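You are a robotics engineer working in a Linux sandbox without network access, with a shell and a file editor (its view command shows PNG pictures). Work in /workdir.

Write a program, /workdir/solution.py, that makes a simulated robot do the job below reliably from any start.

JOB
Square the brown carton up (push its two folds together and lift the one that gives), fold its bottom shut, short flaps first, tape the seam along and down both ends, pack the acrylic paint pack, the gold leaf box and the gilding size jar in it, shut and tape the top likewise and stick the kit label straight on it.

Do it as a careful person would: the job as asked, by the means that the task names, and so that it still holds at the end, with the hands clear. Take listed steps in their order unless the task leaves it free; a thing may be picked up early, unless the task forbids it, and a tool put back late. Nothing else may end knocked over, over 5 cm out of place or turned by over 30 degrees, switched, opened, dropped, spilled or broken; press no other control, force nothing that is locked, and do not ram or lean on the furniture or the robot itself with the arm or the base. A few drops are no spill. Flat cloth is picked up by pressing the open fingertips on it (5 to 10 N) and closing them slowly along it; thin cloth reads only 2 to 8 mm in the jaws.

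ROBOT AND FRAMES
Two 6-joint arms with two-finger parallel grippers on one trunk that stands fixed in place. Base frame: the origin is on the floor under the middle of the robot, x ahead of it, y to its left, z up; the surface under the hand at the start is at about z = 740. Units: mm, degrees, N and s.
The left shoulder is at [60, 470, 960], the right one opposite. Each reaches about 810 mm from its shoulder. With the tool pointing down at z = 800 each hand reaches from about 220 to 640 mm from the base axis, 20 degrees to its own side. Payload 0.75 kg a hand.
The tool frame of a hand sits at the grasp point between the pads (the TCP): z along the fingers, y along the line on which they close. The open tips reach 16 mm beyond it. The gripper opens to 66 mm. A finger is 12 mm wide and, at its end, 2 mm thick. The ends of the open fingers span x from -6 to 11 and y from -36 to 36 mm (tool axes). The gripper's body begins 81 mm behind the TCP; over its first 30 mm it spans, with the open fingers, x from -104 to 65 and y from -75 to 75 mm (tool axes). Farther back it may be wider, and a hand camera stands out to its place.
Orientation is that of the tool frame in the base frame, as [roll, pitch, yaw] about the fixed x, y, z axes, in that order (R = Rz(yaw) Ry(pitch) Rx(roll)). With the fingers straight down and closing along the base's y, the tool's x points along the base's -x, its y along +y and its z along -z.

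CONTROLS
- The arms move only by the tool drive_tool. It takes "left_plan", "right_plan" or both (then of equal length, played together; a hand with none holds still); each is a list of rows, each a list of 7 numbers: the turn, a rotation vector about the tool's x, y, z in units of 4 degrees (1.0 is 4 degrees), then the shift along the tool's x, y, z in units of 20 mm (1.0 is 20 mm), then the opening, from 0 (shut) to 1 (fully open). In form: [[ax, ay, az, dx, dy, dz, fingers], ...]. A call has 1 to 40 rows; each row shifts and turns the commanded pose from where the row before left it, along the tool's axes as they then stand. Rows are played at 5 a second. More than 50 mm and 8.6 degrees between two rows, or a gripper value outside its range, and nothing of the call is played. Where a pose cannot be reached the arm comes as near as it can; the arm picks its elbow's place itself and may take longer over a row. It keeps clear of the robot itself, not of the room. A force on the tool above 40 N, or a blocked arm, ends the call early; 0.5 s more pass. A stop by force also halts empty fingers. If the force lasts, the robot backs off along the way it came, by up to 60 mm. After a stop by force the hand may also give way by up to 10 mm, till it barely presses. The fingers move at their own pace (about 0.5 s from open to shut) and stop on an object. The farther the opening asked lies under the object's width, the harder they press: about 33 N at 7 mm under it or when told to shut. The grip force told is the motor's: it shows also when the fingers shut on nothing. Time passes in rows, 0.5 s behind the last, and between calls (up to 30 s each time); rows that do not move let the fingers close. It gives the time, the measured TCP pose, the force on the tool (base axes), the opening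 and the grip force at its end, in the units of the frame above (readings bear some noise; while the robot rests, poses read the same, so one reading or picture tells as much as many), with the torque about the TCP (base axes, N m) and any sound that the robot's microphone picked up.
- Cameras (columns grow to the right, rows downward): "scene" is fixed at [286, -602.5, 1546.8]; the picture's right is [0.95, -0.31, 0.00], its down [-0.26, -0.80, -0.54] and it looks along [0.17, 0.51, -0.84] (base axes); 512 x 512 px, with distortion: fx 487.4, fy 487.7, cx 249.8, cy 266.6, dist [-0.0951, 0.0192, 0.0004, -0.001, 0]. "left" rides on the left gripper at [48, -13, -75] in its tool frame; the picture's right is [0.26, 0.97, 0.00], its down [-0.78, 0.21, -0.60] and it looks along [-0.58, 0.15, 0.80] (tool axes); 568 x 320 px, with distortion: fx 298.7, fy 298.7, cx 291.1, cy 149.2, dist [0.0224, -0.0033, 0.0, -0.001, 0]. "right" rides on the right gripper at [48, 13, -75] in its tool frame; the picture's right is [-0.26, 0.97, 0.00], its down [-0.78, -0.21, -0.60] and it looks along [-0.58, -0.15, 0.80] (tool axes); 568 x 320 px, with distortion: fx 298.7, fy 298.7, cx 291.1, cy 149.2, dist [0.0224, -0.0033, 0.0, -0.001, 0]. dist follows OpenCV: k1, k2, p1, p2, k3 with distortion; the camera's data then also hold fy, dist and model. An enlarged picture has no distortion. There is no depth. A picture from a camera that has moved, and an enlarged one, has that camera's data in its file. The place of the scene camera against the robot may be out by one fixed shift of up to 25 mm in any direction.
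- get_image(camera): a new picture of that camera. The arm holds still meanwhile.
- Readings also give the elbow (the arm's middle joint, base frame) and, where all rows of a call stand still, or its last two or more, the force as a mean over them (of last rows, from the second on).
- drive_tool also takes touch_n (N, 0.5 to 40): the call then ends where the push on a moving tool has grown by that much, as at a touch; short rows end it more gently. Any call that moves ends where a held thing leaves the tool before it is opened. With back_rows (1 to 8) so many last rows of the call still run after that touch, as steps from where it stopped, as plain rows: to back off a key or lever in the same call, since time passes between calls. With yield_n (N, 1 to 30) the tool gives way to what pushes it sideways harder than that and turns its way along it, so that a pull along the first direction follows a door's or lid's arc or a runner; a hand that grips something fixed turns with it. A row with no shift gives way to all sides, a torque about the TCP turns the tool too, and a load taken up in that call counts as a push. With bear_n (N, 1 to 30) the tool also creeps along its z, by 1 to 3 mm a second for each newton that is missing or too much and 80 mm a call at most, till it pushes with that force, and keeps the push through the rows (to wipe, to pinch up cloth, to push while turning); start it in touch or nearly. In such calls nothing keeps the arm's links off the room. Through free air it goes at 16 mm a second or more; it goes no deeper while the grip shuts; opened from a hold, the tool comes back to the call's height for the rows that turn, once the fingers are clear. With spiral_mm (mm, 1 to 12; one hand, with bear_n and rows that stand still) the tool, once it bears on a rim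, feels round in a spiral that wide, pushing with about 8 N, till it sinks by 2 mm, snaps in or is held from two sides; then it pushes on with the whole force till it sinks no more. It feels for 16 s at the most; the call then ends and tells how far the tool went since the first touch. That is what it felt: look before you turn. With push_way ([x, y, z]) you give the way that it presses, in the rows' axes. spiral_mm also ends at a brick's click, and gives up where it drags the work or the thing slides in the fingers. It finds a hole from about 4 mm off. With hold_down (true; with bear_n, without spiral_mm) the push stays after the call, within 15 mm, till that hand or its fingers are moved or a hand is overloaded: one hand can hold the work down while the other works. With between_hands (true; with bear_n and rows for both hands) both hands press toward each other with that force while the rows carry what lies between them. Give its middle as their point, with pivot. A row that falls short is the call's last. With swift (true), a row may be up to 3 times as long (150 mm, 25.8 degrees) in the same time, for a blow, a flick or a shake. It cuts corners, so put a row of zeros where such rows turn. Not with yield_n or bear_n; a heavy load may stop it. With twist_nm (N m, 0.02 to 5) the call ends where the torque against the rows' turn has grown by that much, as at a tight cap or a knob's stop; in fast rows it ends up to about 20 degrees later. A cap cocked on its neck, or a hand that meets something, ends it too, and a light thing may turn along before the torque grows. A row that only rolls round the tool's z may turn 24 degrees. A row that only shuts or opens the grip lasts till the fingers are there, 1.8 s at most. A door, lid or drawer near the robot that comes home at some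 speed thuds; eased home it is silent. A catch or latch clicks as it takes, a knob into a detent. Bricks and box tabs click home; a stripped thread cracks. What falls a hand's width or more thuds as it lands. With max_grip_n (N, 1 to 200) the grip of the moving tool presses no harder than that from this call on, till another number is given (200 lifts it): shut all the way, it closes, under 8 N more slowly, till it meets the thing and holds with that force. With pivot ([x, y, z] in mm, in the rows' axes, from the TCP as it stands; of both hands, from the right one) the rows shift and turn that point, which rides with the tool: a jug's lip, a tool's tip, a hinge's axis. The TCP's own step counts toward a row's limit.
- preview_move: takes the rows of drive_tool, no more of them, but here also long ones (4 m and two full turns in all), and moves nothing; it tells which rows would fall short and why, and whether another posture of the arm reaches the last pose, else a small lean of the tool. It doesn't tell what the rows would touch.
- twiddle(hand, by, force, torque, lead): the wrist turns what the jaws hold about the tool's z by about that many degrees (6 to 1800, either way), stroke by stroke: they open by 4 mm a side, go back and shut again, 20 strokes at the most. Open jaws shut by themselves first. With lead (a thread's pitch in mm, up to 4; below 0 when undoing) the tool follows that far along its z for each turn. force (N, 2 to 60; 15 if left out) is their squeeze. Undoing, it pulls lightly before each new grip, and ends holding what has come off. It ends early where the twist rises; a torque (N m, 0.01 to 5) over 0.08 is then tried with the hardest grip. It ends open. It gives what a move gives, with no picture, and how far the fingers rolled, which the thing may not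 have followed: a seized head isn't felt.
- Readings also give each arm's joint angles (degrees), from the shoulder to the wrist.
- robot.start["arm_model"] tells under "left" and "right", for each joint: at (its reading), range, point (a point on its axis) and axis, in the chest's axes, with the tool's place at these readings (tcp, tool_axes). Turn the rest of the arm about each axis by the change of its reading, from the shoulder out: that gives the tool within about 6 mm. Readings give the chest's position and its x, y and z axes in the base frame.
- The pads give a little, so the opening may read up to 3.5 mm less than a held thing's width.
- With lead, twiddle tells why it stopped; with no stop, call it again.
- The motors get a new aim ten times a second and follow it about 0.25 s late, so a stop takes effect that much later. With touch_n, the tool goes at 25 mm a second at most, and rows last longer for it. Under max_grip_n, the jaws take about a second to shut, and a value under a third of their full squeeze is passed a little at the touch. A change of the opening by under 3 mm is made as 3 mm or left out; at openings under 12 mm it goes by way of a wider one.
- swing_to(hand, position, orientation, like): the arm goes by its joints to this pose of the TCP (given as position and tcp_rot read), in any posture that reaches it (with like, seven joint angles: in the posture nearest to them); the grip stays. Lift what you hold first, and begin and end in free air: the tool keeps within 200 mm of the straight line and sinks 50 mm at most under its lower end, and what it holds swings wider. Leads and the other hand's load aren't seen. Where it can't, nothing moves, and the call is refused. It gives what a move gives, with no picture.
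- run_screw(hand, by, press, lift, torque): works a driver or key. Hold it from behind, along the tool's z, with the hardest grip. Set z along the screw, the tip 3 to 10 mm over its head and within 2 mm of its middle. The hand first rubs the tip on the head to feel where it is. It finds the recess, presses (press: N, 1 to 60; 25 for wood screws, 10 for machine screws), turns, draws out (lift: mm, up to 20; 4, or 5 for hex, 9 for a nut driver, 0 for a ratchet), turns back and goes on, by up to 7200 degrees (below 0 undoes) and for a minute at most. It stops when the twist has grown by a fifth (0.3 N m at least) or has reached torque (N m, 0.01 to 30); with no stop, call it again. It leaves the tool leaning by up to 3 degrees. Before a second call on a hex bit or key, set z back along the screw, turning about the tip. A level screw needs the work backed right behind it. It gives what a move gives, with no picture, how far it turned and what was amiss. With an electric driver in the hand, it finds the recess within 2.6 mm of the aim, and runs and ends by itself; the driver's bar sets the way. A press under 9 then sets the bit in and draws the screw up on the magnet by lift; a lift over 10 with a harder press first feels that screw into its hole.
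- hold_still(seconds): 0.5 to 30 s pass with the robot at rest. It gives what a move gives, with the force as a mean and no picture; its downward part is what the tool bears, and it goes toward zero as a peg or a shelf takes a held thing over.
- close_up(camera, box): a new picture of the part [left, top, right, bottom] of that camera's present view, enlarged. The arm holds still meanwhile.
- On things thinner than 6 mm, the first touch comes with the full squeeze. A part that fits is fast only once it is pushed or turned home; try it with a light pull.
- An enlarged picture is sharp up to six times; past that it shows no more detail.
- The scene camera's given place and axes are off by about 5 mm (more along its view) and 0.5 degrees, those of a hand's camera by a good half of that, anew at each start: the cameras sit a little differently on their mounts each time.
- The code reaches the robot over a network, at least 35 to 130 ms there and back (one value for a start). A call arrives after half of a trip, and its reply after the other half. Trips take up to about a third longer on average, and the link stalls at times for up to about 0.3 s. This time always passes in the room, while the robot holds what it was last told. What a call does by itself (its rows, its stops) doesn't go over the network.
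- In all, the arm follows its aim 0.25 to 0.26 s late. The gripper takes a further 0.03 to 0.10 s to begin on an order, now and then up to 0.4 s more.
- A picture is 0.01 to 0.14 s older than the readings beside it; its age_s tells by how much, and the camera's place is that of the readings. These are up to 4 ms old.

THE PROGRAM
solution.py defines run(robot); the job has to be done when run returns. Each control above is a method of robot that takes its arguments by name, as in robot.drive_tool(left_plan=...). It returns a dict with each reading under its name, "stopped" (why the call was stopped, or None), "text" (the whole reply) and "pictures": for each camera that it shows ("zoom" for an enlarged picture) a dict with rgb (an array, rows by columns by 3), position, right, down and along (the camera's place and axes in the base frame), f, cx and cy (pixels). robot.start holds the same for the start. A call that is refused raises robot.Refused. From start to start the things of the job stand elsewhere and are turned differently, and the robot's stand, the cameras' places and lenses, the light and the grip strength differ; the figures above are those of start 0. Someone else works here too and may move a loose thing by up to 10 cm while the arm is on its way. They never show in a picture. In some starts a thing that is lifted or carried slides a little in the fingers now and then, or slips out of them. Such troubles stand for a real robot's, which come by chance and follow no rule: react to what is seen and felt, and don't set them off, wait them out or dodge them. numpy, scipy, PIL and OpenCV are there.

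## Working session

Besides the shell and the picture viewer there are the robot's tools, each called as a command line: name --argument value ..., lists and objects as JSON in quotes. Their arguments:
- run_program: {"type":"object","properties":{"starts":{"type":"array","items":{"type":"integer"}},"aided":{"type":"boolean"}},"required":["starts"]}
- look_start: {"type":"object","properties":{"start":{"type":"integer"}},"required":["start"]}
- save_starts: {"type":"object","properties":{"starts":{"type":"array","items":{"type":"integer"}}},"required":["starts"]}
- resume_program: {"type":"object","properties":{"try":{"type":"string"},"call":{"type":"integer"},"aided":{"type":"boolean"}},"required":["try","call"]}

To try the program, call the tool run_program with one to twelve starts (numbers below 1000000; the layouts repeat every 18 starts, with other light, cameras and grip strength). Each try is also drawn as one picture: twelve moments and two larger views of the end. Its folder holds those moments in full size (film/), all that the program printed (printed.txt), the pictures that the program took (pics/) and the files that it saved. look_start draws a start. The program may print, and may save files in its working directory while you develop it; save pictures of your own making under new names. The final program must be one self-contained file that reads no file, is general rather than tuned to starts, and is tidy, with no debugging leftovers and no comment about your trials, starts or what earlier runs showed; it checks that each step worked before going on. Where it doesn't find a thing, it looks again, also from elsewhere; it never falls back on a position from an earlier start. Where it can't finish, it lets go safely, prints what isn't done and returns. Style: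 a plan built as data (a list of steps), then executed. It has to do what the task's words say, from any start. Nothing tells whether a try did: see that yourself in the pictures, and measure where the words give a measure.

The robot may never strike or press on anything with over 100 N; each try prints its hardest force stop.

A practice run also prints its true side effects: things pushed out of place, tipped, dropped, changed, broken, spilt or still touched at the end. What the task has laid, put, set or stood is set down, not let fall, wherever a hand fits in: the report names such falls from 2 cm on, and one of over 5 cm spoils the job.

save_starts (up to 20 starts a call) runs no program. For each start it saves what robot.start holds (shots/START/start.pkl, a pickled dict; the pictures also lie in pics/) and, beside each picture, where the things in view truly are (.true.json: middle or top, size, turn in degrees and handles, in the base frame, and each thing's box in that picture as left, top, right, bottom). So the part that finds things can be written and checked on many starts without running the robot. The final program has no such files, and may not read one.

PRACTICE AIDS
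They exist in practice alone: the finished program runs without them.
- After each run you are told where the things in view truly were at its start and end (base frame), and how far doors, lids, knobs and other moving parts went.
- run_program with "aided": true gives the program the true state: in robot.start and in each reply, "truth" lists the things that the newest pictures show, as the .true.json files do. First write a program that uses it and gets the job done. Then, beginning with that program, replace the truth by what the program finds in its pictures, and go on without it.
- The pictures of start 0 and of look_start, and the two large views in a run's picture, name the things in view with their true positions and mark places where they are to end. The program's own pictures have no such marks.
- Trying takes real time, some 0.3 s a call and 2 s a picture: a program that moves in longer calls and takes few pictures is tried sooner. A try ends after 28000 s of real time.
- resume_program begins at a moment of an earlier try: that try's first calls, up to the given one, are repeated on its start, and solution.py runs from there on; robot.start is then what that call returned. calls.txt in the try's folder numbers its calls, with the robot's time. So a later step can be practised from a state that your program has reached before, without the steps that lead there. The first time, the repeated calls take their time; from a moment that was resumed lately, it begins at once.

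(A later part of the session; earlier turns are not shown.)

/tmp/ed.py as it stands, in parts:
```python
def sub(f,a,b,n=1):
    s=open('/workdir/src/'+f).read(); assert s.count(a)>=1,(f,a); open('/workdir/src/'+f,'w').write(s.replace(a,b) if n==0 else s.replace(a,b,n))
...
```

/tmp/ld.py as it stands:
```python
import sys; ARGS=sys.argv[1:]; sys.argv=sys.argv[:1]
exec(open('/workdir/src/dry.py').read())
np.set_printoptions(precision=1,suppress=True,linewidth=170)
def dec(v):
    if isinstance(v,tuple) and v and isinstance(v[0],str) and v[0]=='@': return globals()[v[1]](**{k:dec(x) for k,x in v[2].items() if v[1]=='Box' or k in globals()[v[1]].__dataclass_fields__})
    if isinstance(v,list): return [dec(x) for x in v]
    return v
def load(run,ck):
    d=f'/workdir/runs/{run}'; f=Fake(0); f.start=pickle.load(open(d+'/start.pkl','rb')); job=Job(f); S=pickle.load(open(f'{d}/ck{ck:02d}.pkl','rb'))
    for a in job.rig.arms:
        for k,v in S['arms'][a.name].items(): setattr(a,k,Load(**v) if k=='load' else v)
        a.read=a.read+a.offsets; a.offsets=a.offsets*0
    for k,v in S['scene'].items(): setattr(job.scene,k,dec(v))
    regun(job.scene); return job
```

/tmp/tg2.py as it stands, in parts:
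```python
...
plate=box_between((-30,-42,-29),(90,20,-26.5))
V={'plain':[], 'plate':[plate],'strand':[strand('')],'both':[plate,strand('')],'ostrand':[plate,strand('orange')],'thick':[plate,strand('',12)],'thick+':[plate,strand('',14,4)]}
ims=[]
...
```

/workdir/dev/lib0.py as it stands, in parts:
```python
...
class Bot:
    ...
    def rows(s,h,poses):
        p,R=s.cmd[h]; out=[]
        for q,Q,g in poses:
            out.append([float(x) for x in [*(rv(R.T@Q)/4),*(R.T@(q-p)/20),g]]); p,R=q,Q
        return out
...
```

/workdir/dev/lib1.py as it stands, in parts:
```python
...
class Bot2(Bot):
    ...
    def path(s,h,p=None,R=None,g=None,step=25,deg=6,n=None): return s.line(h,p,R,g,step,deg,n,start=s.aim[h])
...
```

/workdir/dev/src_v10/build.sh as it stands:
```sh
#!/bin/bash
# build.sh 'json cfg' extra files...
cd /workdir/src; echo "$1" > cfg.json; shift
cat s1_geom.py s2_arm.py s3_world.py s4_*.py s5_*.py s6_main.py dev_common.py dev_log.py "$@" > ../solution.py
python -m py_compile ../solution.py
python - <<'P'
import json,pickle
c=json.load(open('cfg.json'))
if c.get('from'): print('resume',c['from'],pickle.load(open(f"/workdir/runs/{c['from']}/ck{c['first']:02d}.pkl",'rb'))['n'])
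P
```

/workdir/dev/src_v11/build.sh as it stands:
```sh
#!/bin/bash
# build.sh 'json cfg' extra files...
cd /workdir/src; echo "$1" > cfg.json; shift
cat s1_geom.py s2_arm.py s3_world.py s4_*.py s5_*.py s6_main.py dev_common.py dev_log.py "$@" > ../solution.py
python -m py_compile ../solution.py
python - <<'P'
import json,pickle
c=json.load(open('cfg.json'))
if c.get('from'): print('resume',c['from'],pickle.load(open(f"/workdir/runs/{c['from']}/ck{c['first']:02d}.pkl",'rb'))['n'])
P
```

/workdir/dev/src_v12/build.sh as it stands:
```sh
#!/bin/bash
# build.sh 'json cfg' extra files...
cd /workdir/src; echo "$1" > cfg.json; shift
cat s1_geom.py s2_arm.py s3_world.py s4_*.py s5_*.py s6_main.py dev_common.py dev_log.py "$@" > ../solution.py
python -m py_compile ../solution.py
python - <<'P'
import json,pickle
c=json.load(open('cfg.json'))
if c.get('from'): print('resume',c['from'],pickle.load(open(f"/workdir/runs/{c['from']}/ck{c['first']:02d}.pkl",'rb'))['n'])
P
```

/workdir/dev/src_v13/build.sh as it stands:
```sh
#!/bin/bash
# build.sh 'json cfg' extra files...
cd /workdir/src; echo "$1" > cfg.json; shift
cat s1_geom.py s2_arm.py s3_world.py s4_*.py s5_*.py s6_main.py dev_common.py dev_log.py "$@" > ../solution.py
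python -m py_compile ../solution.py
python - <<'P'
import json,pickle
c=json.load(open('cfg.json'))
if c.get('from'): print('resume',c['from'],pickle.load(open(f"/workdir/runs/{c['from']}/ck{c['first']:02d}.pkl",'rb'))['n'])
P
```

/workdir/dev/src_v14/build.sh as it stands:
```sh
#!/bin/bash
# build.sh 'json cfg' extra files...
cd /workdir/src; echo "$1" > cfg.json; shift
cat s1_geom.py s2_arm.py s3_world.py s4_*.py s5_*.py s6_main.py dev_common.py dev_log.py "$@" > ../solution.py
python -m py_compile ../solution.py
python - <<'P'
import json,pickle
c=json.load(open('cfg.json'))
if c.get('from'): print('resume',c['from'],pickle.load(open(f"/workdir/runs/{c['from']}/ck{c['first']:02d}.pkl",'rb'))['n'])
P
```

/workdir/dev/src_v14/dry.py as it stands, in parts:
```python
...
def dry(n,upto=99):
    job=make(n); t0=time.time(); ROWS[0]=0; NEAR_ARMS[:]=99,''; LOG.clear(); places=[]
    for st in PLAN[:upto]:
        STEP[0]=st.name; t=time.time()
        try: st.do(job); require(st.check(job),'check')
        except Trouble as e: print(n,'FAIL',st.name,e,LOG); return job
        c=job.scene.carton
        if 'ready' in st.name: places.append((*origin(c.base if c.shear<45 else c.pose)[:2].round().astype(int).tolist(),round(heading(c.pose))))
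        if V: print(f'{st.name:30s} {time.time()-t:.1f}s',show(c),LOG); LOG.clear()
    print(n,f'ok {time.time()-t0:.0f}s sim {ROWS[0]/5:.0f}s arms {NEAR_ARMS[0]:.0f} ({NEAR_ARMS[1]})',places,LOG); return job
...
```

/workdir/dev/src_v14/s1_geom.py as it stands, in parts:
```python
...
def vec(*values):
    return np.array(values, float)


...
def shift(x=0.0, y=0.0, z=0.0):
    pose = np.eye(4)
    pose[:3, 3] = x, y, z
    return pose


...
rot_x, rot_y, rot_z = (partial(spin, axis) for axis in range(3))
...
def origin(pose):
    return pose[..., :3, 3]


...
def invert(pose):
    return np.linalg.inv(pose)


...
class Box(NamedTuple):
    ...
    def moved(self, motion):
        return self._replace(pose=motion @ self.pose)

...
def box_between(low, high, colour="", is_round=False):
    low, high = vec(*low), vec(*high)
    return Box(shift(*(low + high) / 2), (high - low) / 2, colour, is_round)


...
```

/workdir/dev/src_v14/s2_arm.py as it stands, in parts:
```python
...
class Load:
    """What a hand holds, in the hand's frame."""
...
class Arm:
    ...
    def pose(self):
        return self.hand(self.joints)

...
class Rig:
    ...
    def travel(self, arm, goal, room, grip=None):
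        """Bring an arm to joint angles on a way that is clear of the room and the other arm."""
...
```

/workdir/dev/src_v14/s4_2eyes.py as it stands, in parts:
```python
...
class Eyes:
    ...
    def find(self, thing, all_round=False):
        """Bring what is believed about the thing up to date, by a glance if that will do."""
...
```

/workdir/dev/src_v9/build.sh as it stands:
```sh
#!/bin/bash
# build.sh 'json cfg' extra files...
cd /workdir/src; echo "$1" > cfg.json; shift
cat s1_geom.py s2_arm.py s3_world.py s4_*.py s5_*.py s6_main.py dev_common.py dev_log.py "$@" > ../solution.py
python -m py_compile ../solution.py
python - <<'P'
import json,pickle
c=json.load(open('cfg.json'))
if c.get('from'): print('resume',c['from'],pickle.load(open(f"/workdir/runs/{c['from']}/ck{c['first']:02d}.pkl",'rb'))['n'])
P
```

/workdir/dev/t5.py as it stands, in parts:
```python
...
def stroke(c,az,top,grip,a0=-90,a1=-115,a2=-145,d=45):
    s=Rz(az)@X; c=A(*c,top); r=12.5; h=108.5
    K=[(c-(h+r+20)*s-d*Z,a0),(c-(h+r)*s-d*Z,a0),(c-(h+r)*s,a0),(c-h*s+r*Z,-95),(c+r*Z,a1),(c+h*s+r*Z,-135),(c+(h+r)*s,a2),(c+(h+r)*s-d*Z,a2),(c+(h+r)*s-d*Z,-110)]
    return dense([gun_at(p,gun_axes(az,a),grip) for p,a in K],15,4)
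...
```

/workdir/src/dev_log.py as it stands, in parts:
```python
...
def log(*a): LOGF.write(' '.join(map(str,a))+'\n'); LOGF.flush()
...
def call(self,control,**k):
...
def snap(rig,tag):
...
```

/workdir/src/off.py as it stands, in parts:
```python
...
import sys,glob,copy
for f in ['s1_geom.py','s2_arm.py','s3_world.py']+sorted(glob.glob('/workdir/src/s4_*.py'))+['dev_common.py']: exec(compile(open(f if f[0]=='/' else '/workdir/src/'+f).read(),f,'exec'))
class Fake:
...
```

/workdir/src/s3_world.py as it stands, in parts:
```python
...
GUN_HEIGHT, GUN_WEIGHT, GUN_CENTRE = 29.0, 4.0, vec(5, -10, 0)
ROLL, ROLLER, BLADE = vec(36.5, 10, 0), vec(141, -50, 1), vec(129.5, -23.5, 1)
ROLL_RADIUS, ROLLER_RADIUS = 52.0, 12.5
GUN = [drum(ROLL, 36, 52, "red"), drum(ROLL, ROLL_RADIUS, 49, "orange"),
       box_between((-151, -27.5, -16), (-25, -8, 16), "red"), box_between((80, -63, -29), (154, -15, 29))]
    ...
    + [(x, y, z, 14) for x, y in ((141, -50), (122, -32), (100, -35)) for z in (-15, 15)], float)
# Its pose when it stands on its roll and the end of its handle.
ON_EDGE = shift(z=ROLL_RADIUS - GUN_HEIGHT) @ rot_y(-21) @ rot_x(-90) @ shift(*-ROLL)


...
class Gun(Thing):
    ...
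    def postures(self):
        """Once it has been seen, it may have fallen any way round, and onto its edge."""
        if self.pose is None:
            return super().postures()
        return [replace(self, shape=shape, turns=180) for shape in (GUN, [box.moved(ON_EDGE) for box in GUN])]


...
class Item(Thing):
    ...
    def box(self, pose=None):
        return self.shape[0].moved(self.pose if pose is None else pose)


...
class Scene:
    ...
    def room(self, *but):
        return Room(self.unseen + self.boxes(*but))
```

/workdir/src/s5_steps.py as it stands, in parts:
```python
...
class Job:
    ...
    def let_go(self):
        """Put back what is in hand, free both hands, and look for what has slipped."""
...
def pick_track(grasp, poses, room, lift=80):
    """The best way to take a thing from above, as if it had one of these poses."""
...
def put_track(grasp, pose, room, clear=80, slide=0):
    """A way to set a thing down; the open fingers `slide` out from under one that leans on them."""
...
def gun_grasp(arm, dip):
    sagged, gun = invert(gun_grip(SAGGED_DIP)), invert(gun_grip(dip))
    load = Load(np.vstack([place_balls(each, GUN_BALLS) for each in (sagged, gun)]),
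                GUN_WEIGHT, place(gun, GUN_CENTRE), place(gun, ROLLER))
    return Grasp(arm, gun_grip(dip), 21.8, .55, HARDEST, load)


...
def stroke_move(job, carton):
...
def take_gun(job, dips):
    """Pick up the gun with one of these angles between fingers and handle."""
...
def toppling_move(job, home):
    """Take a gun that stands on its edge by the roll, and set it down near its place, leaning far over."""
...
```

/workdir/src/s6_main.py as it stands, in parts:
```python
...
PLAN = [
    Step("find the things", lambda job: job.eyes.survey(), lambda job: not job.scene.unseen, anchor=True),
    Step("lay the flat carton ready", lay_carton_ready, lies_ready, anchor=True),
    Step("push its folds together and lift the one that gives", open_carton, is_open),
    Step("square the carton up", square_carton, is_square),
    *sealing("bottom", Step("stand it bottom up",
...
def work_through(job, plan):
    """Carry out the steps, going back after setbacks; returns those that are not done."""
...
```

View /workdir/v/a.jpg

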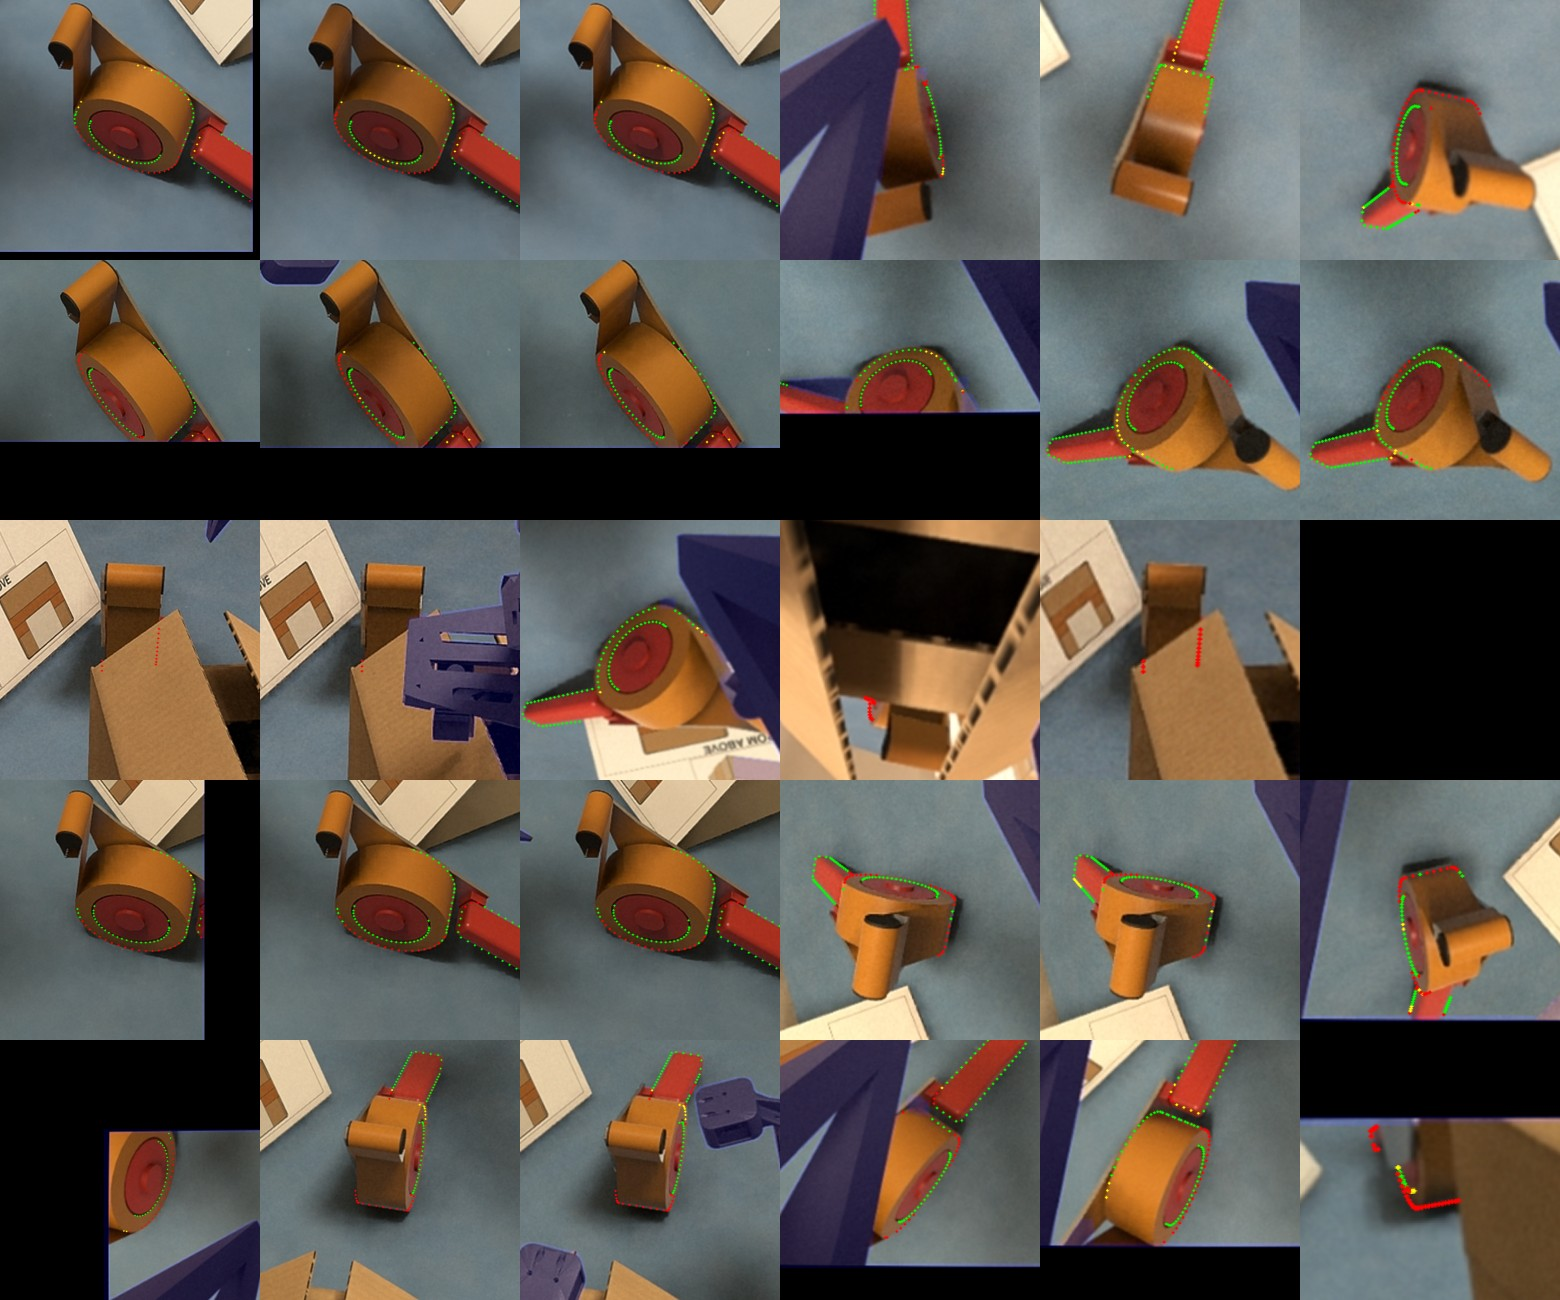

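```bash
cd /workdir; python - <<'P'
s=open('/tmp/tg2.py').read()
s=s.replace("V={'plain'","def sh(top,x=52,w=25): return box_between((-52,-w,-29),(x,w,top)).moved(invert(ON_EDGE))\nV={'plain':[],'s0':[sh(0)],'s10':[sh(10)],'s23':[sh(23)],'s23x':[sh(23,56)],'s15p':[sh(15,56),plate],'s23p':[sh(23,56),plate]}\nW={'plain'")
open('/tmp/tg2.py','w').write(s)
P
export OMP_NUM_THREADS=1 OPENBLAS_NUM_THREADS=1; python /tmp/tg2.py s23x
```

```text
3016 | plain 1069/1582 0.68 | s0 1046/1348 0.78 | s10 1042/1303 0.80 | s23 1035/1258 0.82 | s23x 1035/1258 0.82 | s15p 1037/1238 0.84 | s23p 1034/1215 0.85
3007 | plain 938/1248 0.75 | s0 850/1041 0.82 | s10 813/948 0.86 | s23 795/908 0.87 | s23x 795/903 0.88 | s15p 794/914 0.87 | s23p 795/903 0.88
3017 | plain 305/433 0.70 | s0 260/365 0.71 | s10 251/341 0.73 | s23 246/313 0.78 | s23x 240/307 0.78 | s15p 243/316 0.77 | s23p 240/307 0.78
3019 | plain 979/1472 0.66 | s0 957/1217 0.79 | s10 943/1169 0.81 | s23 924/1125 0.82 | s23x 934/1133 0.82 | s15p 935/1133 0.82 | s23p 942/1118 0.84
3020 | plain 700/1266 0.55 | s0 677/1071 0.63 | s10 665/1016 0.65 | s23 655/972 0.67 | s23x 655/972 0.67 | s15p 661/954 0.69 | s23p 656/937 0.70
```

```bash
cd /workdir; cat > /tmp/e3.py <<'P'
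import sys; sys.path.insert(0,'/tmp')
from ed import sub
sub('s3_world.py','''# Its pose when it stands on its roll and the end of its handle.
ON_EDGE = shift(z=ROLL_RADIUS - GUN_HEIGHT) @ rot_y(-21) @ rot_x(-90) @ shift(*-ROLL)
''','''# It can also stand on its roll and the end of its handle; the roll's lower half is then in the shade.
ON_EDGE = shift(z=ROLL_RADIUS - GUN_HEIGHT) @ rot_y(-21) @ rot_x(-90) @ shift(*-ROLL)
GUN_ON_EDGE = [box.moved(ON_EDGE) for box in GUN] + [box_between((-52, -25, -GUN_HEIGHT), (52, 25, 23))]
''')
sub('s3_world.py','''for shape in (GUN, [box.moved(ON_EDGE) for box in GUN])]''','''for shape in (GUN, GUN_ON_EDGE)]''')
P
python /tmp/e3.py; cat > /tmp/tp.py <<'P'
exec(open('/tmp/ld.py').read())
TR={'3016':(604.9,-468.1,134),'3007':(553.6,-513.4,106),'3017':(579.2,-467.9,109),'3019':(591.3,-495.4,135),'3020':(580.1,-510.8,116)}
job=load('118_start3016',50)
for s in TR:
    job=load('118_start'+s,50); job.right.load=Load(); g=job.scene.gun; x,y,a=TR[s]; g.shape=GUN_ON_EDGE; g.pose=shift(x,y,769)@rot_z(a)
    line=s
    for hx,hy,ha in HUB:
        home=shift(hx,hy,769)@rot_z(ha)@shift(*-ROLL); t=time.time(); m=toppling_move(job,home); line+=f' {m.tracks[0].spare:.0f}/{m.tracks[1].spare:.0f}'
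    print(line,f'{time.time()-t:.1f}s')
# flat gun, any heading
g.shape=GUN
for x,y in ((450,-450),(520,-550),(400,-600),(570,-420)):
    line=f'{x} {y}'
    for a in range(0,360,30):
        g.pose=shift(x,y,769)@rot_z(a); sp=[]
        for dip in (55,44,70,85,100):
            gr=gun_grasp(job.right,dip); h=shift(*origin(gr.pose)); sp.append(pick_track(gr,(g.pose@h@rot_z(t)@invert(h) for t in (0,6,-6,12,-12)),job.scene.room(g),100).spare)
        line+=f' {a}:{max(sp):.0f}@{(55,44,70,85,100)[int(np.argmax(sp))]}'
    print(line)
for dip in (55,44,70,85,100):
    gr=gun_grasp(job.right,dip); print(dip,[round(max(-9,max(put_track(gr,shift(*o)@shift(hx,hy,769)@rot_z(ha)@shift(*-ROLL),job.scene.room(g)).spare for o in ((0,0),(-20,0))))) for hx,hy,ha in HUB])
P
export OMP_NUM_THREADS=1 OPENBLAS_NUM_THREADS=1; python /tmp/tp.py
```

```text
3016 12/12 12/12 12/12 12/12 12/12 12/12 12/12 12/12 12/12 12/12 12/12 12/12 12/12 12/12 12/12 12/12 12/12 12/12 0.0s
3007 12/12 12/12 12/12 12/12 12/12 12/12 12/12 12/12 12/12 12/12 12/12 12/12 12/12 12/12 12/12 12/12 12/12 12/12 0.0s
3017 12/12 12/12 12/12 12/12 12/12 12/12 12/12 12/12 12/12 12/12 12/12 12/12 12/12 12/12 12/12 12/12 12/12 12/12 0.0s
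3019 12/12 12/12 12/12 12/12 12/12 12/12 12/12 12/12 12/12 12/12 12/12 12/12 12/12 12/12 12/12 12/12 12/12 12/12 0.0s
3020 12/12 12/12 12/12 12/12 12/12 12/12 12/12 12/12 12/12 12/12 12/12 12/12 12/12 12/12 12/12 12/12 12/12 12/12 0.0s
450 -450 0:12@44 30:12@55 60:12@55 90:12@55 120:12@55 150:12@55 180:12@70 210:12@55 240:12@55 270:12@70 300:12@55 330:12@55
520 -550 0:12@55 30:12@55 60:12@55 90:12@55 120:12@70 150:12@85 180:12@85 210:12@70 240:12@55 270:12@55 300:12@55 330:12@55
400 -600 0:12@55 30:12@55 60:12@55 90:12@55 120:12@55 150:12@55 180:12@55 210:12@55 240:12@55 270:12@55 300:12@55 330:12@44
570 -420 0:12@70 30:12@55 60:12@55 90:12@55 120:12@85 150:12@100 180:12@100 210:12@100 240:12@85 270:12@55 300:12@70 330:12@55
55 [12, 12, 12, 4, 12, 8, 12, 4, 8, 2, 12, 12, 12, 12, 12, 12, 6, -9]
44 [12, 12, 12, 10, 12, 12, 12, 10, 12, 10, 12, 12, 12, 12, 12, 12, 12, -5]
70 [12, 12, 12, 1, 12, 12, 12, 10, 6, 7, 12, 12, 12, 7, 12, 12, 8, -4]
85 [12, 12, 12, 3, 12, 11, 12, 4, 9, 2, 12, 12, 12, 12, 12, 12, 7, -6]
100 [12, 12, 12, -1, 9, 7, 11, 1, 4, -1, 12, 12, 12, 9, 11, 12, 3, -7]
```

```bash
cd /workdir; cat > dev/x/drops.py <<'P'

def experiment(job):
    gun = job.scene.gun; home = gun.pose.copy(); first = dict(TRUTH['red tape gun'])
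    for k in range(3):
        log(f'== 7 drop {k} (call {NCALL[0]})')
        try:
            move, dip = stroke_move(job, job.scene.carton); stroke = move.tracks[0]
            take_gun(job, (dip, 44, 41))
            row = stroke.rows[stroke.spans['round'][-1 if k < 2 else -2].stop - 1]
            job.rig.travel(job.right, row[:6], job.scene.room(), 0)
            job.rig.call('drive_tool', right_plan=[[0,0,0,0,0,0,.5]]*2)
            job.rig.call('drive_tool', right_plan=[[0,0,0,0,0,0,0]]*8)
            job.right.row[6] = 0
            snap(job.rig, 'dropped'); log('DROPPED', TRUTH.get('red tape gun'))
            try: job.let_go()
            except Trouble as t: log('!! let_go', t)
            log('LANDED', TRUTH.get('red tape gun'), gun.on_edge)
            if TRUTH['red tape gun']['tilt'] > 150: return
            left = work_through(job, PLAN[4:5])
            job.eyes.find(gun); t = TRUTH['red tape gun']
            log('BACK', len(left), vec(*t['centre']) - first['centre'], t['yaw'] - first['yaw'], t['tilt'])
            if left: return
        except Trouble as t:
            log('!! drop', t); return
P
cd src; ./build.sh '{"rec":1,"setbacks":7,"upto":6,"snap":["shut","down","open"],"mute":["near"],"watch":["red tape gun"]}' ../dev/x/drops.py
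```

```text
(no output)
```

run_program --starts '[3006,3007,3008,3009,3010,3011,3012,3015,3017,3018,3020,3023]' --aided true

```text
start 3006: the program ran to its end; ended at 696 s after 303 calls; force stops 0; side effects: none; picture: runs/119_start3006/film.png
truly, at the start (base frame, mm): brown carton middle [408.0, -153.0, 742.0], turned -72.0 degrees; acrylic paint pack middle [326.0, 235.0, 754.0], turned -7.0 degrees; brown carton inside top [366.0, -167.0, 818.0], turned -72.0 degrees; gold leaf box middle [314.0, 109.0, 756.0], turned 82.0 degrees; gilding size jar middle [406.0, 82.0, 760.0], turned -163.0 degrees; kit label middle [539.0, 113.0, 815.0], turned -102.0 degrees; brown carton left bottom flap middle [318.0, -151.0, 748.0], turned to 0.0 degrees (shut 90.0, open 0.0); brown carton left wall middle [399.0, -125.0, 748.0], turned to 2.0 degrees (shut 90.0, open 0.0); brown carton front bottom flap middle [324.0, -181.0, 742.0], turned to 0.0 degrees (shut 90.0, open 0.0); brown carton back bottom flap middle [370.0, -323.0, 751.0], turned to 0.0 degrees (shut 90.0, open 0.0); brown carton back wall middle [455.0, -296.0, 751.0], turned to 178.0 degrees (shut 90.0, open 0.0); brown carton left top flap middle [480.0, -98.0, 748.0], turned to 0.0 degrees (shut 90.0, open 0.0); brown carton front top flap middle [493.0, -126.0, 742.0], turned to 0.0 degrees (shut 90.0, open 0.0); brown carton back top flap middle [539.0, -268.0, 751.0], turned to 0.0 degrees (shut 90.0, open 0.0); label feeder middle [564.0, 108.0, 777.0], turned -102.0 degrees; red tape gun middle [460.0, -555.0, 769.0], turned 35.0 degrees
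truly, at the end (base frame, mm): brown carton middle [278.0, -131.0, 866.0], turned -53.0 degrees; acrylic paint pack middle [326.0, 235.0, 754.0], turned -7.0 degrees; brown carton inside top [339.0, -85.0, 911.0], turned -53.0 degrees; gold leaf box middle [292.0, 362.0, 756.0], turned -1.0 degrees; gilding size jar middle [392.0, 364.0, 761.0], turned -163.0 degrees; kit label middle [539.0, 113.0, 815.0], turned -102.0 degrees; label feeder middle [564.0, 108.0, 777.0], turned -102.0 degrees; red tape gun middle [461.0, -416.0, 767.0], turned 121.0 degrees; brown carton back bottom flap middle [402.0, -41.0, 955.0], turned to 0.0 degrees (shut 90.0, open 0.0); brown carton back wall middle [402.0, -41.0, 866.0], turned to 91.8 degrees (shut 90.0, open 0.0); brown carton back top flap middle [402.0, -42.0, 778.0], turned to 0.0 degrees (shut 90.0, open 0.0); brown carton left bottom flap middle [275.0, -1.0, 951.0], turned to -0.0 degrees (shut 90.0, open 0.0); brown carton left wall middle [275.0, -1.0, 866.0], turned to 88.2 degrees (shut 90.0, open 0.0); leaflet middle [787.0, -136.0, 873.0], turned -87.0 degrees; brown carton right bottom flap middle [405.0, -171.0, 951.0], turned to 0.0 degrees (shut 90.0, open 0.0)
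truly, parts that move: brown carton left bottom flap turns from 90 (shut) to 0 (open) degrees: 0 at the start, 0 to 0 on the way, -0 at the end; brown carton left wall turns from 90 (shut) to 0 (open) degrees: 2 at the start, 2 to 132.5 on the way, 88.2 at the end; brown carton front bottom flap turns from 90 (shut) to 0 (open) degrees: 0 at the start, 0 to 0 on the way, 0 at the end; brown carton back bottom flap turns from 90 (shut) to 0 (open) degrees: 0 at the start, 0 to 0 on the way, 0 at the end; brown carton back wall turns from 90 (shut) to 0 (open) degrees: 178 at the start, 47.5 to 178 on the way, 91.8 at the end; brown carton left top flap turns from 90 (shut) to 0 (open) degrees: 0 at the start, 0 to 0 on the way, 0 at the end; brown carton front top flap turns from 90 (shut) to 0 (open) degrees: 0 at the start, 0 to 1.2 on the way, 1.2 at the end; brown carton back top flap turns from 90 (shut) to 0 (open) degrees: 0 at the start, 0 to 0 on the way, 0 at the end

start 3007: the program ran to its end; ended at 930 s after 485 calls; force stops 0; side effects: none; picture: runs/119_start3007/film.png
truly, at the start (base frame, mm): brown carton middle [537.0, -142.0, 742.0], turned -95.0 degrees; acrylic paint pack middle [425.0, 234.0, 754.0], turned 60.0 degrees; brown carton inside top [492.0, -138.0, 818.0], turned -95.0 degrees; gold leaf box middle [480.0, 83.0, 756.0], turned 150.0 degrees; gilding size jar middle [600.0, 207.0, 760.0], turned 169.0 degrees; kit label middle [646.0, 70.0, 815.0], turned -104.0 degrees; brown carton front bottom flap middle [448.0, -134.0, 742.0], turned to 0.0 degrees (shut 90.0, open 0.0); brown carton left bottom flap middle [455.0, -104.0, 748.0], turned to 0.0 degrees (shut 90.0, open 0.0); brown carton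 back bottom flap middle [434.0, -283.0, 751.0], turned to 0.0 degrees (shut 90.0, open 0.0); brown carton right bottom flap middle [435.0, -314.0, 744.0], turned to -0.0 degrees (shut 90.0, open 0.0); label feeder middle [671.0, 64.0, 777.0], turned -104.0 degrees; brown carton left wall middle [540.0, -112.0, 748.0], turned to 2.0 degrees (shut 90.0, open 0.0); brown carton back wall middle [522.0, -292.0, 751.0], turned to 178.0 degrees (shut 90.0, open 0.0); brown carton right wall middle [520.0, -322.0, 744.0], turned to 2.0 degrees (shut 90.0, open 0.0)
truly, at the end (base frame, mm): brown carton middle [295.0, -137.0, 866.0], turned -57.0 degrees; acrylic paint pack middle [425.0, 234.0, 754.0], turned 60.0 degrees; brown carton inside top [360.0, -96.0, 911.0], turned -57.0 degrees; gold leaf box middle [379.0, 359.0, 756.0], turned -90.0 degrees; gilding size jar middle [600.0, 207.0, 760.0], turned 169.0 degrees; kit label middle [646.0, 70.0, 815.0], turned -104.0 degrees; brown carton back bottom flap middle [427.0, -58.0, 955.0], turned to 0.0 degrees (shut 90.0, open 0.0); brown carton back wall middle [427.0, -58.0, 866.0], turned to 91.8 degrees (shut 90.0, open 0.0); brown carton right bottom flap middle [419.0, -188.0, 951.0], turned to -0.0 degrees (shut 90.0, open 0.0); brown carton right wall middle [419.0, -188.0, 866.0], turned to 88.2 degrees (shut 90.0, open 0.0); red tape gun middle [550.0, -504.0, 769.0], turned 37.0 degrees; brown carton back top flap middle [427.0, -58.0, 778.0], turned to -0.3 degrees (shut 90.0, open 0.0); brown carton left bottom flap middle [304.0, -8.0, 951.0], turned to 0.4 degrees (shut 90.0, open 0.0); label feeder middle [671.0, 64.0, 777.0], turned -104.0 degrees; brown carton front bottom flap middle [295.0, -137.0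, 955.0], turned to 0.0 degrees (shut 90.0, open 0.0); brown carton left wall middle [304.0, -8.0, 866.0], turned to 88.2 degrees (shut 90.0, open 0.0)
truly, parts that move: brown carton front bottom flap turns from 90 (shut) to 0 (open) degrees: 0 at the start, -0.1 to 0 on the way, 0 at the end; brown carton left bottom flap turns from 90 (shut) to 0 (open) degrees: 0 at the start, 0 to 0.5 on the way, 0.4 at the end; brown carton back bottom flap turns from 90 (shut) to 0 (open) degrees: 0 at the start, 0 to 0 on the way, 0 at the end; brown carton right bottom flap turns from 90 (shut) to 0 (open) degrees: -0 at the start, -0 to -0 on the way, -0 at the end; brown carton left wall turns from 90 (shut) to 0 (open) degrees: 2 at the start, 2 to 133.2 on the way, 88.2 at the end; brown carton back wall turns from 90 (shut) to 0 (open) degrees: 178 at the start, 46.8 to 178 on the way, 91.8 at the end; brown carton right wall turns from 90 (shut) to 0 (open) degrees: 2 at the start, 2 to 133.2 on the way, 88.2 at the end; brown carton left top flap turns from 90 (shut) to 0 (open) degrees: 0 at the start, 0 to 0 on the way, -0 at the end

start 3008: the program ran to its end; ended at 806 s after 381 calls; force stops 0; side effects: none; picture: runs/119_start3008/film.png
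truly, at the start (base frame, mm): brown carton middle [363.0, -90.0, 742.0], turned -73.0 degrees; acrylic paint pack middle [340.0, 203.0, 754.0], turned -18.0 degrees; brown carton inside top [320.0, -102.0, 818.0], turned -73.0 degrees; gold leaf box middle [315.0, 95.0, 756.0], turned 180.0 degrees; gilding size jar middle [337.0, 315.0, 760.0], turned -67.0 degrees; kit label middle [470.0, 132.0, 815.0], turned -104.0 degrees; label feeder middle [495.0, 126.0, 777.0], turned -104.0 degrees; brown carton left bottom flap middle [273.0, -85.0, 748.0], turned to 0.0 degrees (shut 90.0, open 0.0); brown carton left wall middle [355.0, -61.0, 748.0], turned to 2.0 degrees (shut 90.0, open 0.0); brown carton front bottom flap middle [278.0, -115.0, 742.0], turned to 0.0 degrees (shut 90.0, open 0.0); brown carton left top flap middle [436.0, -37.0, 748.0], turned to 0.0 degrees (shut 90.0, open 0.0); brown carton front top flap middle [448.0, -64.0, 742.0], turned to 0.0 degrees (shut 90.0, open 0.0); brown carton back bottom flap middle [321.0, -259.0, 751.0], turned to 0.0 degrees (shut 90.0, open 0.0); brown carton back wall middle [406.0, -233.0, 751.0], turned to 178.0 degrees (shut 90.0, open 0.0); brown carton back top flap middle [491.0, -208.0, 751.0], turned to 0.0 degrees (shut 90.0, open 0.0)
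truly, at the end (base frame, mm): brown carton middle [248.0, -119.0, 866.0], turned -52.0 degrees; acrylic paint pack middle [340.0, 203.0, 754.0], turned -18.0 degrees; gold leaf box middle [271.0, 409.0, 756.0], turned -90.0 degrees; gilding size jar middle [337.0, 315.0, 760.0], turned -67.0 degrees; kit label middle [470.0, 132.0, 815.0], turned -104.0 degrees; brown carton back bottom flap middle [376.0, -34.0, 955.0], turned to 0.0 degrees (shut 90.0, open 0.0); brown carton back wall middle [376.0, -34.0, 866.0], turned to 94.9 degrees (shut 90.0, open 0.0); brown carton left bottom flap middle [247.0, 7.0, 951.0], turned to 1.0 degrees (shut 90.0, open 0.0); brown carton right bottom flap middle [378.0, -160.0, 951.0], turned to 0.0 degrees (shut 90.0, open 0.0); red tape gun middle [455.0, -481.0, 767.0], turned 152.0 degrees; label feeder middle [495.0, 126.0, 777.0], turned -104.0 degrees; brown carton left wall middle [246.0, 8.0, 866.0], turned to 85.1 degrees (shut 90.0, open 0.0); brown carton back top flap middle [376.0, -34.0, 778.0], turned to -0.2 degrees (shut 90.0, open 0.0); brown carton front bottom flap middle [248.0, -119.0, 955.0], turned to 0.0 degrees (shut 90.0, open 0.0); brown carton right wall middle [378.0, -160.0, 866.0], turned to 85.1 degrees (shut 90.0, open 0.0); brown carton left top flap middle [247.0, 7.0, 782.0], turned to 1.1 degrees (shut 90.0, open 0.0)
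truly, parts that move: brown carton left bottom flap turns from 90 (shut) to 0 (open) degrees: 0 at the start, 0 to 1.1 on the way, 1 at the end; brown carton left wall turns from 90 (shut) to 0 (open) degrees: 2 at the start, 2 to 133.9 on the way, 85.1 at the end; brown carton front bottom flap turns from 90 (shut) to 0 (open) degrees: 0 at the start, 0 to 0 on the way, 0 at the end; brown carton left top flap turns from 90 (shut) to 0 (open) degrees: 0 at the start, 0 to 2 on the way, 1.1 at the end; brown carton front top flap turns from 90 (shut) to 0 (open) degrees: 0 at the start, 0 to 0.6 on the way, 0.5 at the end; brown carton back bottom flap turns from 90 (shut) to 0 (open) degrees: 0 at the start, 0 to 0 on the way, 0 at the end; brown carton back wall turns from 90 (shut) to 0 (open) degrees: 178 at the start, 46.1 to 178 on the way, 94.9 at the end; brown carton back top flap turns from 90 (shut) to 0 (open) degrees: 0 at the start, -0.2 to 0 on the way, -0.2 at the end

start 3009: the program ran to its end; ended at 603 s after 307 calls; force stops 0; side effects: none; picture: runs/119_start3009/film.png
truly, at the start (base frame, mm): brown carton middle [368.0, -118.0, 742.0], turned -62.0 degrees; acrylic paint pack middle [390.0, 236.0, 754.0], turned -79.0 degrees; brown carton inside top [329.0, -139.0, 818.0], turned -62.0 degrees; gold leaf box middle [362.0, 88.0, 756.0], turned -61.0 degrees; gilding size jar middle [454.0, 45.0, 760.0], turned 97.0 degrees; kit label middle [533.0, 110.0, 815.0], turned -88.0 degrees; brown carton left wall middle [354.0, -92.0, 748.0], turned to 2.0 degrees (shut 90.0, open 0.0); brown carton left top flap middle [428.0, -51.0, 748.0], turned to 0.0 degrees (shut 90.0, open 0.0); brown carton front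 top flap middle [446.0, -76.0, 742.0], turned to 0.0 degrees (shut 90.0, open 0.0); brown carton left bottom flap middle [279.0, -132.0, 748.0], turned to 0.0 degrees (shut 90.0, open 0.0); brown carton back wall middle [439.0, -250.0, 751.0], turned to 178.0 degrees (shut 90.0, open 0.0); brown carton front bottom flap middle [290.0, -160.0, 742.0], turned to 0.0 degrees (shut 90.0, open 0.0); brown carton back top flap middle [518.0, -208.0, 751.0], turned to 0.0 degrees (shut 90.0, open 0.0); brown carton back bottom flap middle [361.0, -292.0, 751.0], turned to 0.0 degrees (shut 90.0, open 0.0); label feeder middle [559.0, 111.0, 777.0], turned -88.0 degrees; red tape gun middle [432.0, -470.0, 769.0], turned -12.0 degrees
truly, at the end (base frame, mm): brown carton middle [292.0, -191.0, 866.0], turned -57.0 degrees; acrylic paint pack middle [390.0, 236.0, 754.0], turned -79.0 degrees; brown carton inside top [356.0, -149.0, 911.0], turned -57.0 degrees; gold leaf box middle [303.0, 409.0, 756.0], turned 2.0 degrees; gilding size jar middle [400.0, 407.0, 761.0], turned -114.0 degrees; kit label middle [533.0, 110.0, 815.0], turned -88.0 degrees; brown carton left bottom flap middle [300.0, -62.0, 951.0], turned to 0.0 degrees (shut 90.0, open 0.0); brown carton front bottom flap middle [292.0, -191.0, 955.0], turned to 0.0 degrees (shut 90.0, open 0.0); brown carton right bottom flap middle [417.0, -241.0, 951.0], turned to -0.0 degrees (shut 90.0, open 0.0); brown carton back bottom flap middle [425.0, -113.0, 955.0], turned to 0.0 degrees (shut 90.0, open 0.0); brown carton right wall middle [417.0, -241.0, 866.0], turned to 87.0 degrees (shut 90.0, open 0.0); brown carton left wall middle [300.0, -62.0, 866.0], turned to 87.0 degrees (shut 90.0, open 0.0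); red tape gun middle [628.0, -375.0, 769.0], turned 94.0 degrees; brown carton back wall middle [425.0, -113.0, 866.0], turned to 93.0 degrees (shut 90.0, open 0.0); brown carton right top flap middle [417.0, -240.0, 782.0], turned to 1.4 degrees (shut 90.0, open 0.0); brown carton left top flap middle [300.0, -62.0, 782.0], turned to 0.0 degrees (shut 90.0, open 0.0)
truly, parts that move: brown carton left wall turns from 90 (shut) to 0 (open) degrees: 2 at the start, 2 to 133.3 on the way, 87 at the end; brown carton left top flap turns from 90 (shut) to 0 (open) degrees: 0 at the start, 0 to 0 on the way, 0 at the end; brown carton front top flap turns from 90 (shut) to 0 (open) degrees: 0 at the start, 0 to 0.4 on the way, 0.1 at the end; brown carton left bottom flap turns from 90 (shut) to 0 (open) degrees: 0 at the start, 0 to 0 on the way, 0 at the end; brown carton back wall turns from 90 (shut) to 0 (open) degrees: 178 at the start, 46.7 to 178 on the way, 93 at the end; brown carton front bottom flap turns from 90 (shut) to 0 (open) degrees: 0 at the start, 0 to 0 on the way, 0 at the end; brown carton back top flap turns from 90 (shut) to 0 (open) degrees: 0 at the start, 0 to 0.8 on the way, 0.8 at the end; brown carton back bottom flap turns from 90 (shut) to 0 (open) degrees: 0 at the start, 0 to 0 on the way, 0 at the end
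Setback at 'have the tape gun in its place': no room or reach to take the tape gun
Setback at 'have the tape gun in its place': no room or reach to take the tape gun
Setback at 'have the tape gun in its place': no room or reach to take the tape gun
Setback at 'have the tape gun in its place': no room or reach to take the tape gun
Setback at 'have the tape gun in its place': no room or reach to take the tape gun
Setback at 'have the tape gun in its place': no room or reach to take the tape gun

start 3010: the program ran to its end; ended at 840 s after 385 calls; force stops 0; side effects: none; picture: runs/119_start3010/film.png
truly, at the start (base frame, mm): acrylic paint pack middle [449.0, 241.0, 754.0], turned -100.0 degrees; brown carton inside top [429.0, -160.0, 818.0], turned -94.0 degrees; gold leaf box middle [330.0, 33.0, 756.0], turned 97.0 degrees; gilding size jar middle [418.0, 95.0, 760.0], turned 103.0 degrees; kit label middle [555.0, 90.0, 815.0], turned -90.0 degrees; brown carton left bottom flap middle [391.0, -127.0, 748.0], turned to 0.0 degrees (shut 90.0, open 0.0); brown carton front bottom flap middle [385.0, -157.0, 742.0], turned to 0.0 degrees (shut 90.0, open 0.0); brown carton left wall middle [476.0, -133.0, 748.0], turned to 2.0 degrees (shut 90.0, open 0.0); brown carton back bottom flap middle [375.0, -306.0, 751.0], turned to 0.0 degrees (shut 90.0, open 0.0); brown carton right bottom flap middle [377.0, -337.0, 744.0], turned to -0.0 degrees (shut 90.0, open 0.0); brown carton back wall middle [464.0, -312.0, 751.0], turned to 178.0 degrees (shut 90.0, open 0.0); brown carton left top flap middle [561.0, -138.0, 748.0], turned to 0.0 degrees (shut 90.0, open 0.0); brown carton right wall middle [462.0, -343.0, 744.0],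 turned to 2.0 degrees (shut 90.0, open 0.0); brown carton front top flap middle [563.0, -169.0, 742.0], turned to 0.0 degrees (shut 90.0, open 0.0); brown carton back top flap middle [553.0, -318.0, 751.0], turned to 0.0 degrees (shut 90.0, open 0.0); label feeder middle [581.0, 90.0, 777.0], turned -90.0 degrees
truly, at the end (base frame, mm): brown carton middle [257.0, -105.0, 866.0], turned -53.0 degrees; gold leaf box middle [325.0, 358.0, 756.0], turned -91.0 degrees; gilding size jar middle [422.0, 354.0, 761.0], turned 102.0 degrees; kit label middle [555.0, 90.0, 815.0], turned -90.0 degrees; red tape gun middle [421.0, -402.0, 767.0], turned 121.0 degrees; brown carton right bottom flap middle [386.0, -149.0, 951.0], turned to 0.0 degrees (shut 90.0, open 0.0); brown carton back bottom flap middle [386.0, -21.0, 955.0], turned to -0.0 degrees (shut 90.0, open 0.0); brown carton right wall middle [386.0, -148.0, 866.0], turned to 86.0 degrees (shut 90.0, open 0.0); label feeder middle [581.0, 90.0, 777.0], turned -90.0 degrees; brown carton back wall middle [386.0, -21.0, 866.0], turned to 94.0 degrees (shut 90.0, open 0.0); brown carton right top flap middle [385.0, -148.0, 782.0], turned to 0.7 degrees (shut 90.0, open 0.0); brown carton front bottom flap middle [257.0, -105.0, 955.0], turned to 0.0 degrees (shut 90.0, open 0.0); brown carton left bottom flap middle [257.0, 22.0, 951.0], turned to 0.4 degrees (shut 90.0, open 0.0); brown carton back top flap middle [386.0, -21.0, 778.0], turned to 0.3 degrees (shut 90.0, open 0.0); leaflet middle [809.0, -230.0, 873.0], turned -90.0 degrees; brown carton front top flap middle [257.0, -105.0, 778.0], turned to 0.6 degrees (shut 90.0, open 0.0)
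truly, parts that move: brown carton left bottom flap turns from 90 (shut) to 0 (open) degrees: 0 at the start, 0 to 0.4 on the way, 0.4 at the end; brown carton front bottom flap turns from 90 (shut) to 0 (open) degrees: 0 at the start, 0 to 0 on the way, 0 at the end; brown carton left wall turns from 90 (shut) to 0 (open) degrees: 2 at the start, 2 to 133 on the way, 86 at the end; brown carton back bottom flap turns from 90 (shut) to 0 (open) degrees: 0 at the start, 0 to 0 on the way, -0 at the end; brown carton right bottom flap turns from 90 (shut) to 0 (open) degrees: -0 at the start, -0 to -0 on the way, 0 at the end; brown carton back wall turns from 90 (shut) to 0 (open) degrees: 178 at the start, 47 to 178 on the way, 94 at the end; brown carton left top flap turns from 90 (shut) to 0 (open) degrees: 0 at the start, 0 to 0.1 on the way, 0.1 at the end; brown carton right wall turns from 90 (shut) to 0 (open) degrees: 2 at the start, 2 to 133 on the way, 86 at the end

start 3011: the program ran to its end; ended at 636 s after 247 calls; force stops 0; side effects: none; picture: runs/119_start3011/film.png
truly, at the start (base frame, mm): brown carton middle [427.0, -45.0, 742.0], turned -103.0 degrees; acrylic paint pack middle [480.0, 208.0, 754.0], turned 167.0 degrees; brown carton inside top [384.0, -35.0, 818.0], turned -103.0 degrees; gold leaf box middle [347.0, 184.0, 756.0], turned 24.0 degrees; gilding size jar middle [326.0, 301.0, 760.0], turned 150.0 degrees; kit label middle [601.0, 156.0, 815.0], turned -96.0 degrees; brown carton back bottom flap middle [306.0, -171.0, 751.0], turned to 0.0 degrees (shut 90.0, open 0.0); brown carton back wall middle [393.0, -191.0, 751.0], turned to 178.0 degrees (shut 90.0, open 0.0); brown carton front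 bottom flap middle [341.0, -25.0, 742.0], turned to 0.0 degrees (shut 90.0, open 0.0); brown carton right bottom flap middle [303.0, -201.0, 744.0], turned to -0.0 degrees (shut 90.0, open 0.0); brown carton left bottom flap middle [352.0, 4.0, 748.0], turned to 0.0 degrees (shut 90.0, open 0.0); brown carton right wall middle [386.0, -220.0, 744.0], turned to 2.0 degrees (shut 90.0, open 0.0); brown carton left wall middle [434.0, -16.0, 748.0], turned to 2.0 degrees (shut 90.0, open 0.0); brown carton back top flap middle [479.0, -211.0, 751.0], turned to 0.0 degrees (shut 90.0, open 0.0); brown carton right top flap middle [469.0, -240.0, 744.0], turned to -0.0 degrees (shut 90.0, open 0.0); brown carton front top flap middle [514.0, -65.0, 742.0], turned to 0.0 degrees (shut 90.0, open 0.0)
truly, at the end (base frame, mm): brown carton middle [306.0, -168.0, 866.0], turned -55.0 degrees; acrylic paint pack middle [480.0, 208.0, 754.0], turned 167.0 degrees; brown carton inside top [369.0, -124.0, 911.0], turned -55.0 degrees; gold leaf box middle [347.0, 184.0, 756.0], turned 24.0 degrees; gilding size jar middle [326.0, 301.0, 760.0], turned 150.0 degrees; kit label middle [601.0, 156.0, 815.0], turned -96.0 degrees; brown carton back bottom flap middle [434.0, -83.0, 955.0], turned to 0.0 degrees (shut 90.0, open 0.0); label feeder middle [627.0, 153.0, 777.0], turned -96.0 degrees; brown carton back wall middle [434.0, -83.0, 866.0], turned to 91.4 degrees (shut 90.0, open 0.0); brown carton left bottom flap middle [309.0, -38.0, 951.0], turned to 0.0 degrees (shut 90.0, open 0.0); brown carton left wall middle [309.0, -38.0, 866.0], turned to 88.6 degrees (shut 90.0, open 0.0); brown carton right bottom flap middle [431.0, -213.0, 951.0], turned to -0.0 degrees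 (shut 90.0, open 0.0); brown carton back top flap middle [433.0, -84.0, 778.0], turned to 1.4 degrees (shut 90.0, open 0.0); red tape gun middle [601.0, -626.0, 767.0], turned -180.0 degrees; brown carton left top flap middle [309.0, -38.0, 782.0], turned to 0.0 degrees (shut 90.0, open 0.0); brown carton front bottom flap middle [306.0, -168.0, 955.0], turned to 0.1 degrees (shut 90.0, open 0.0)
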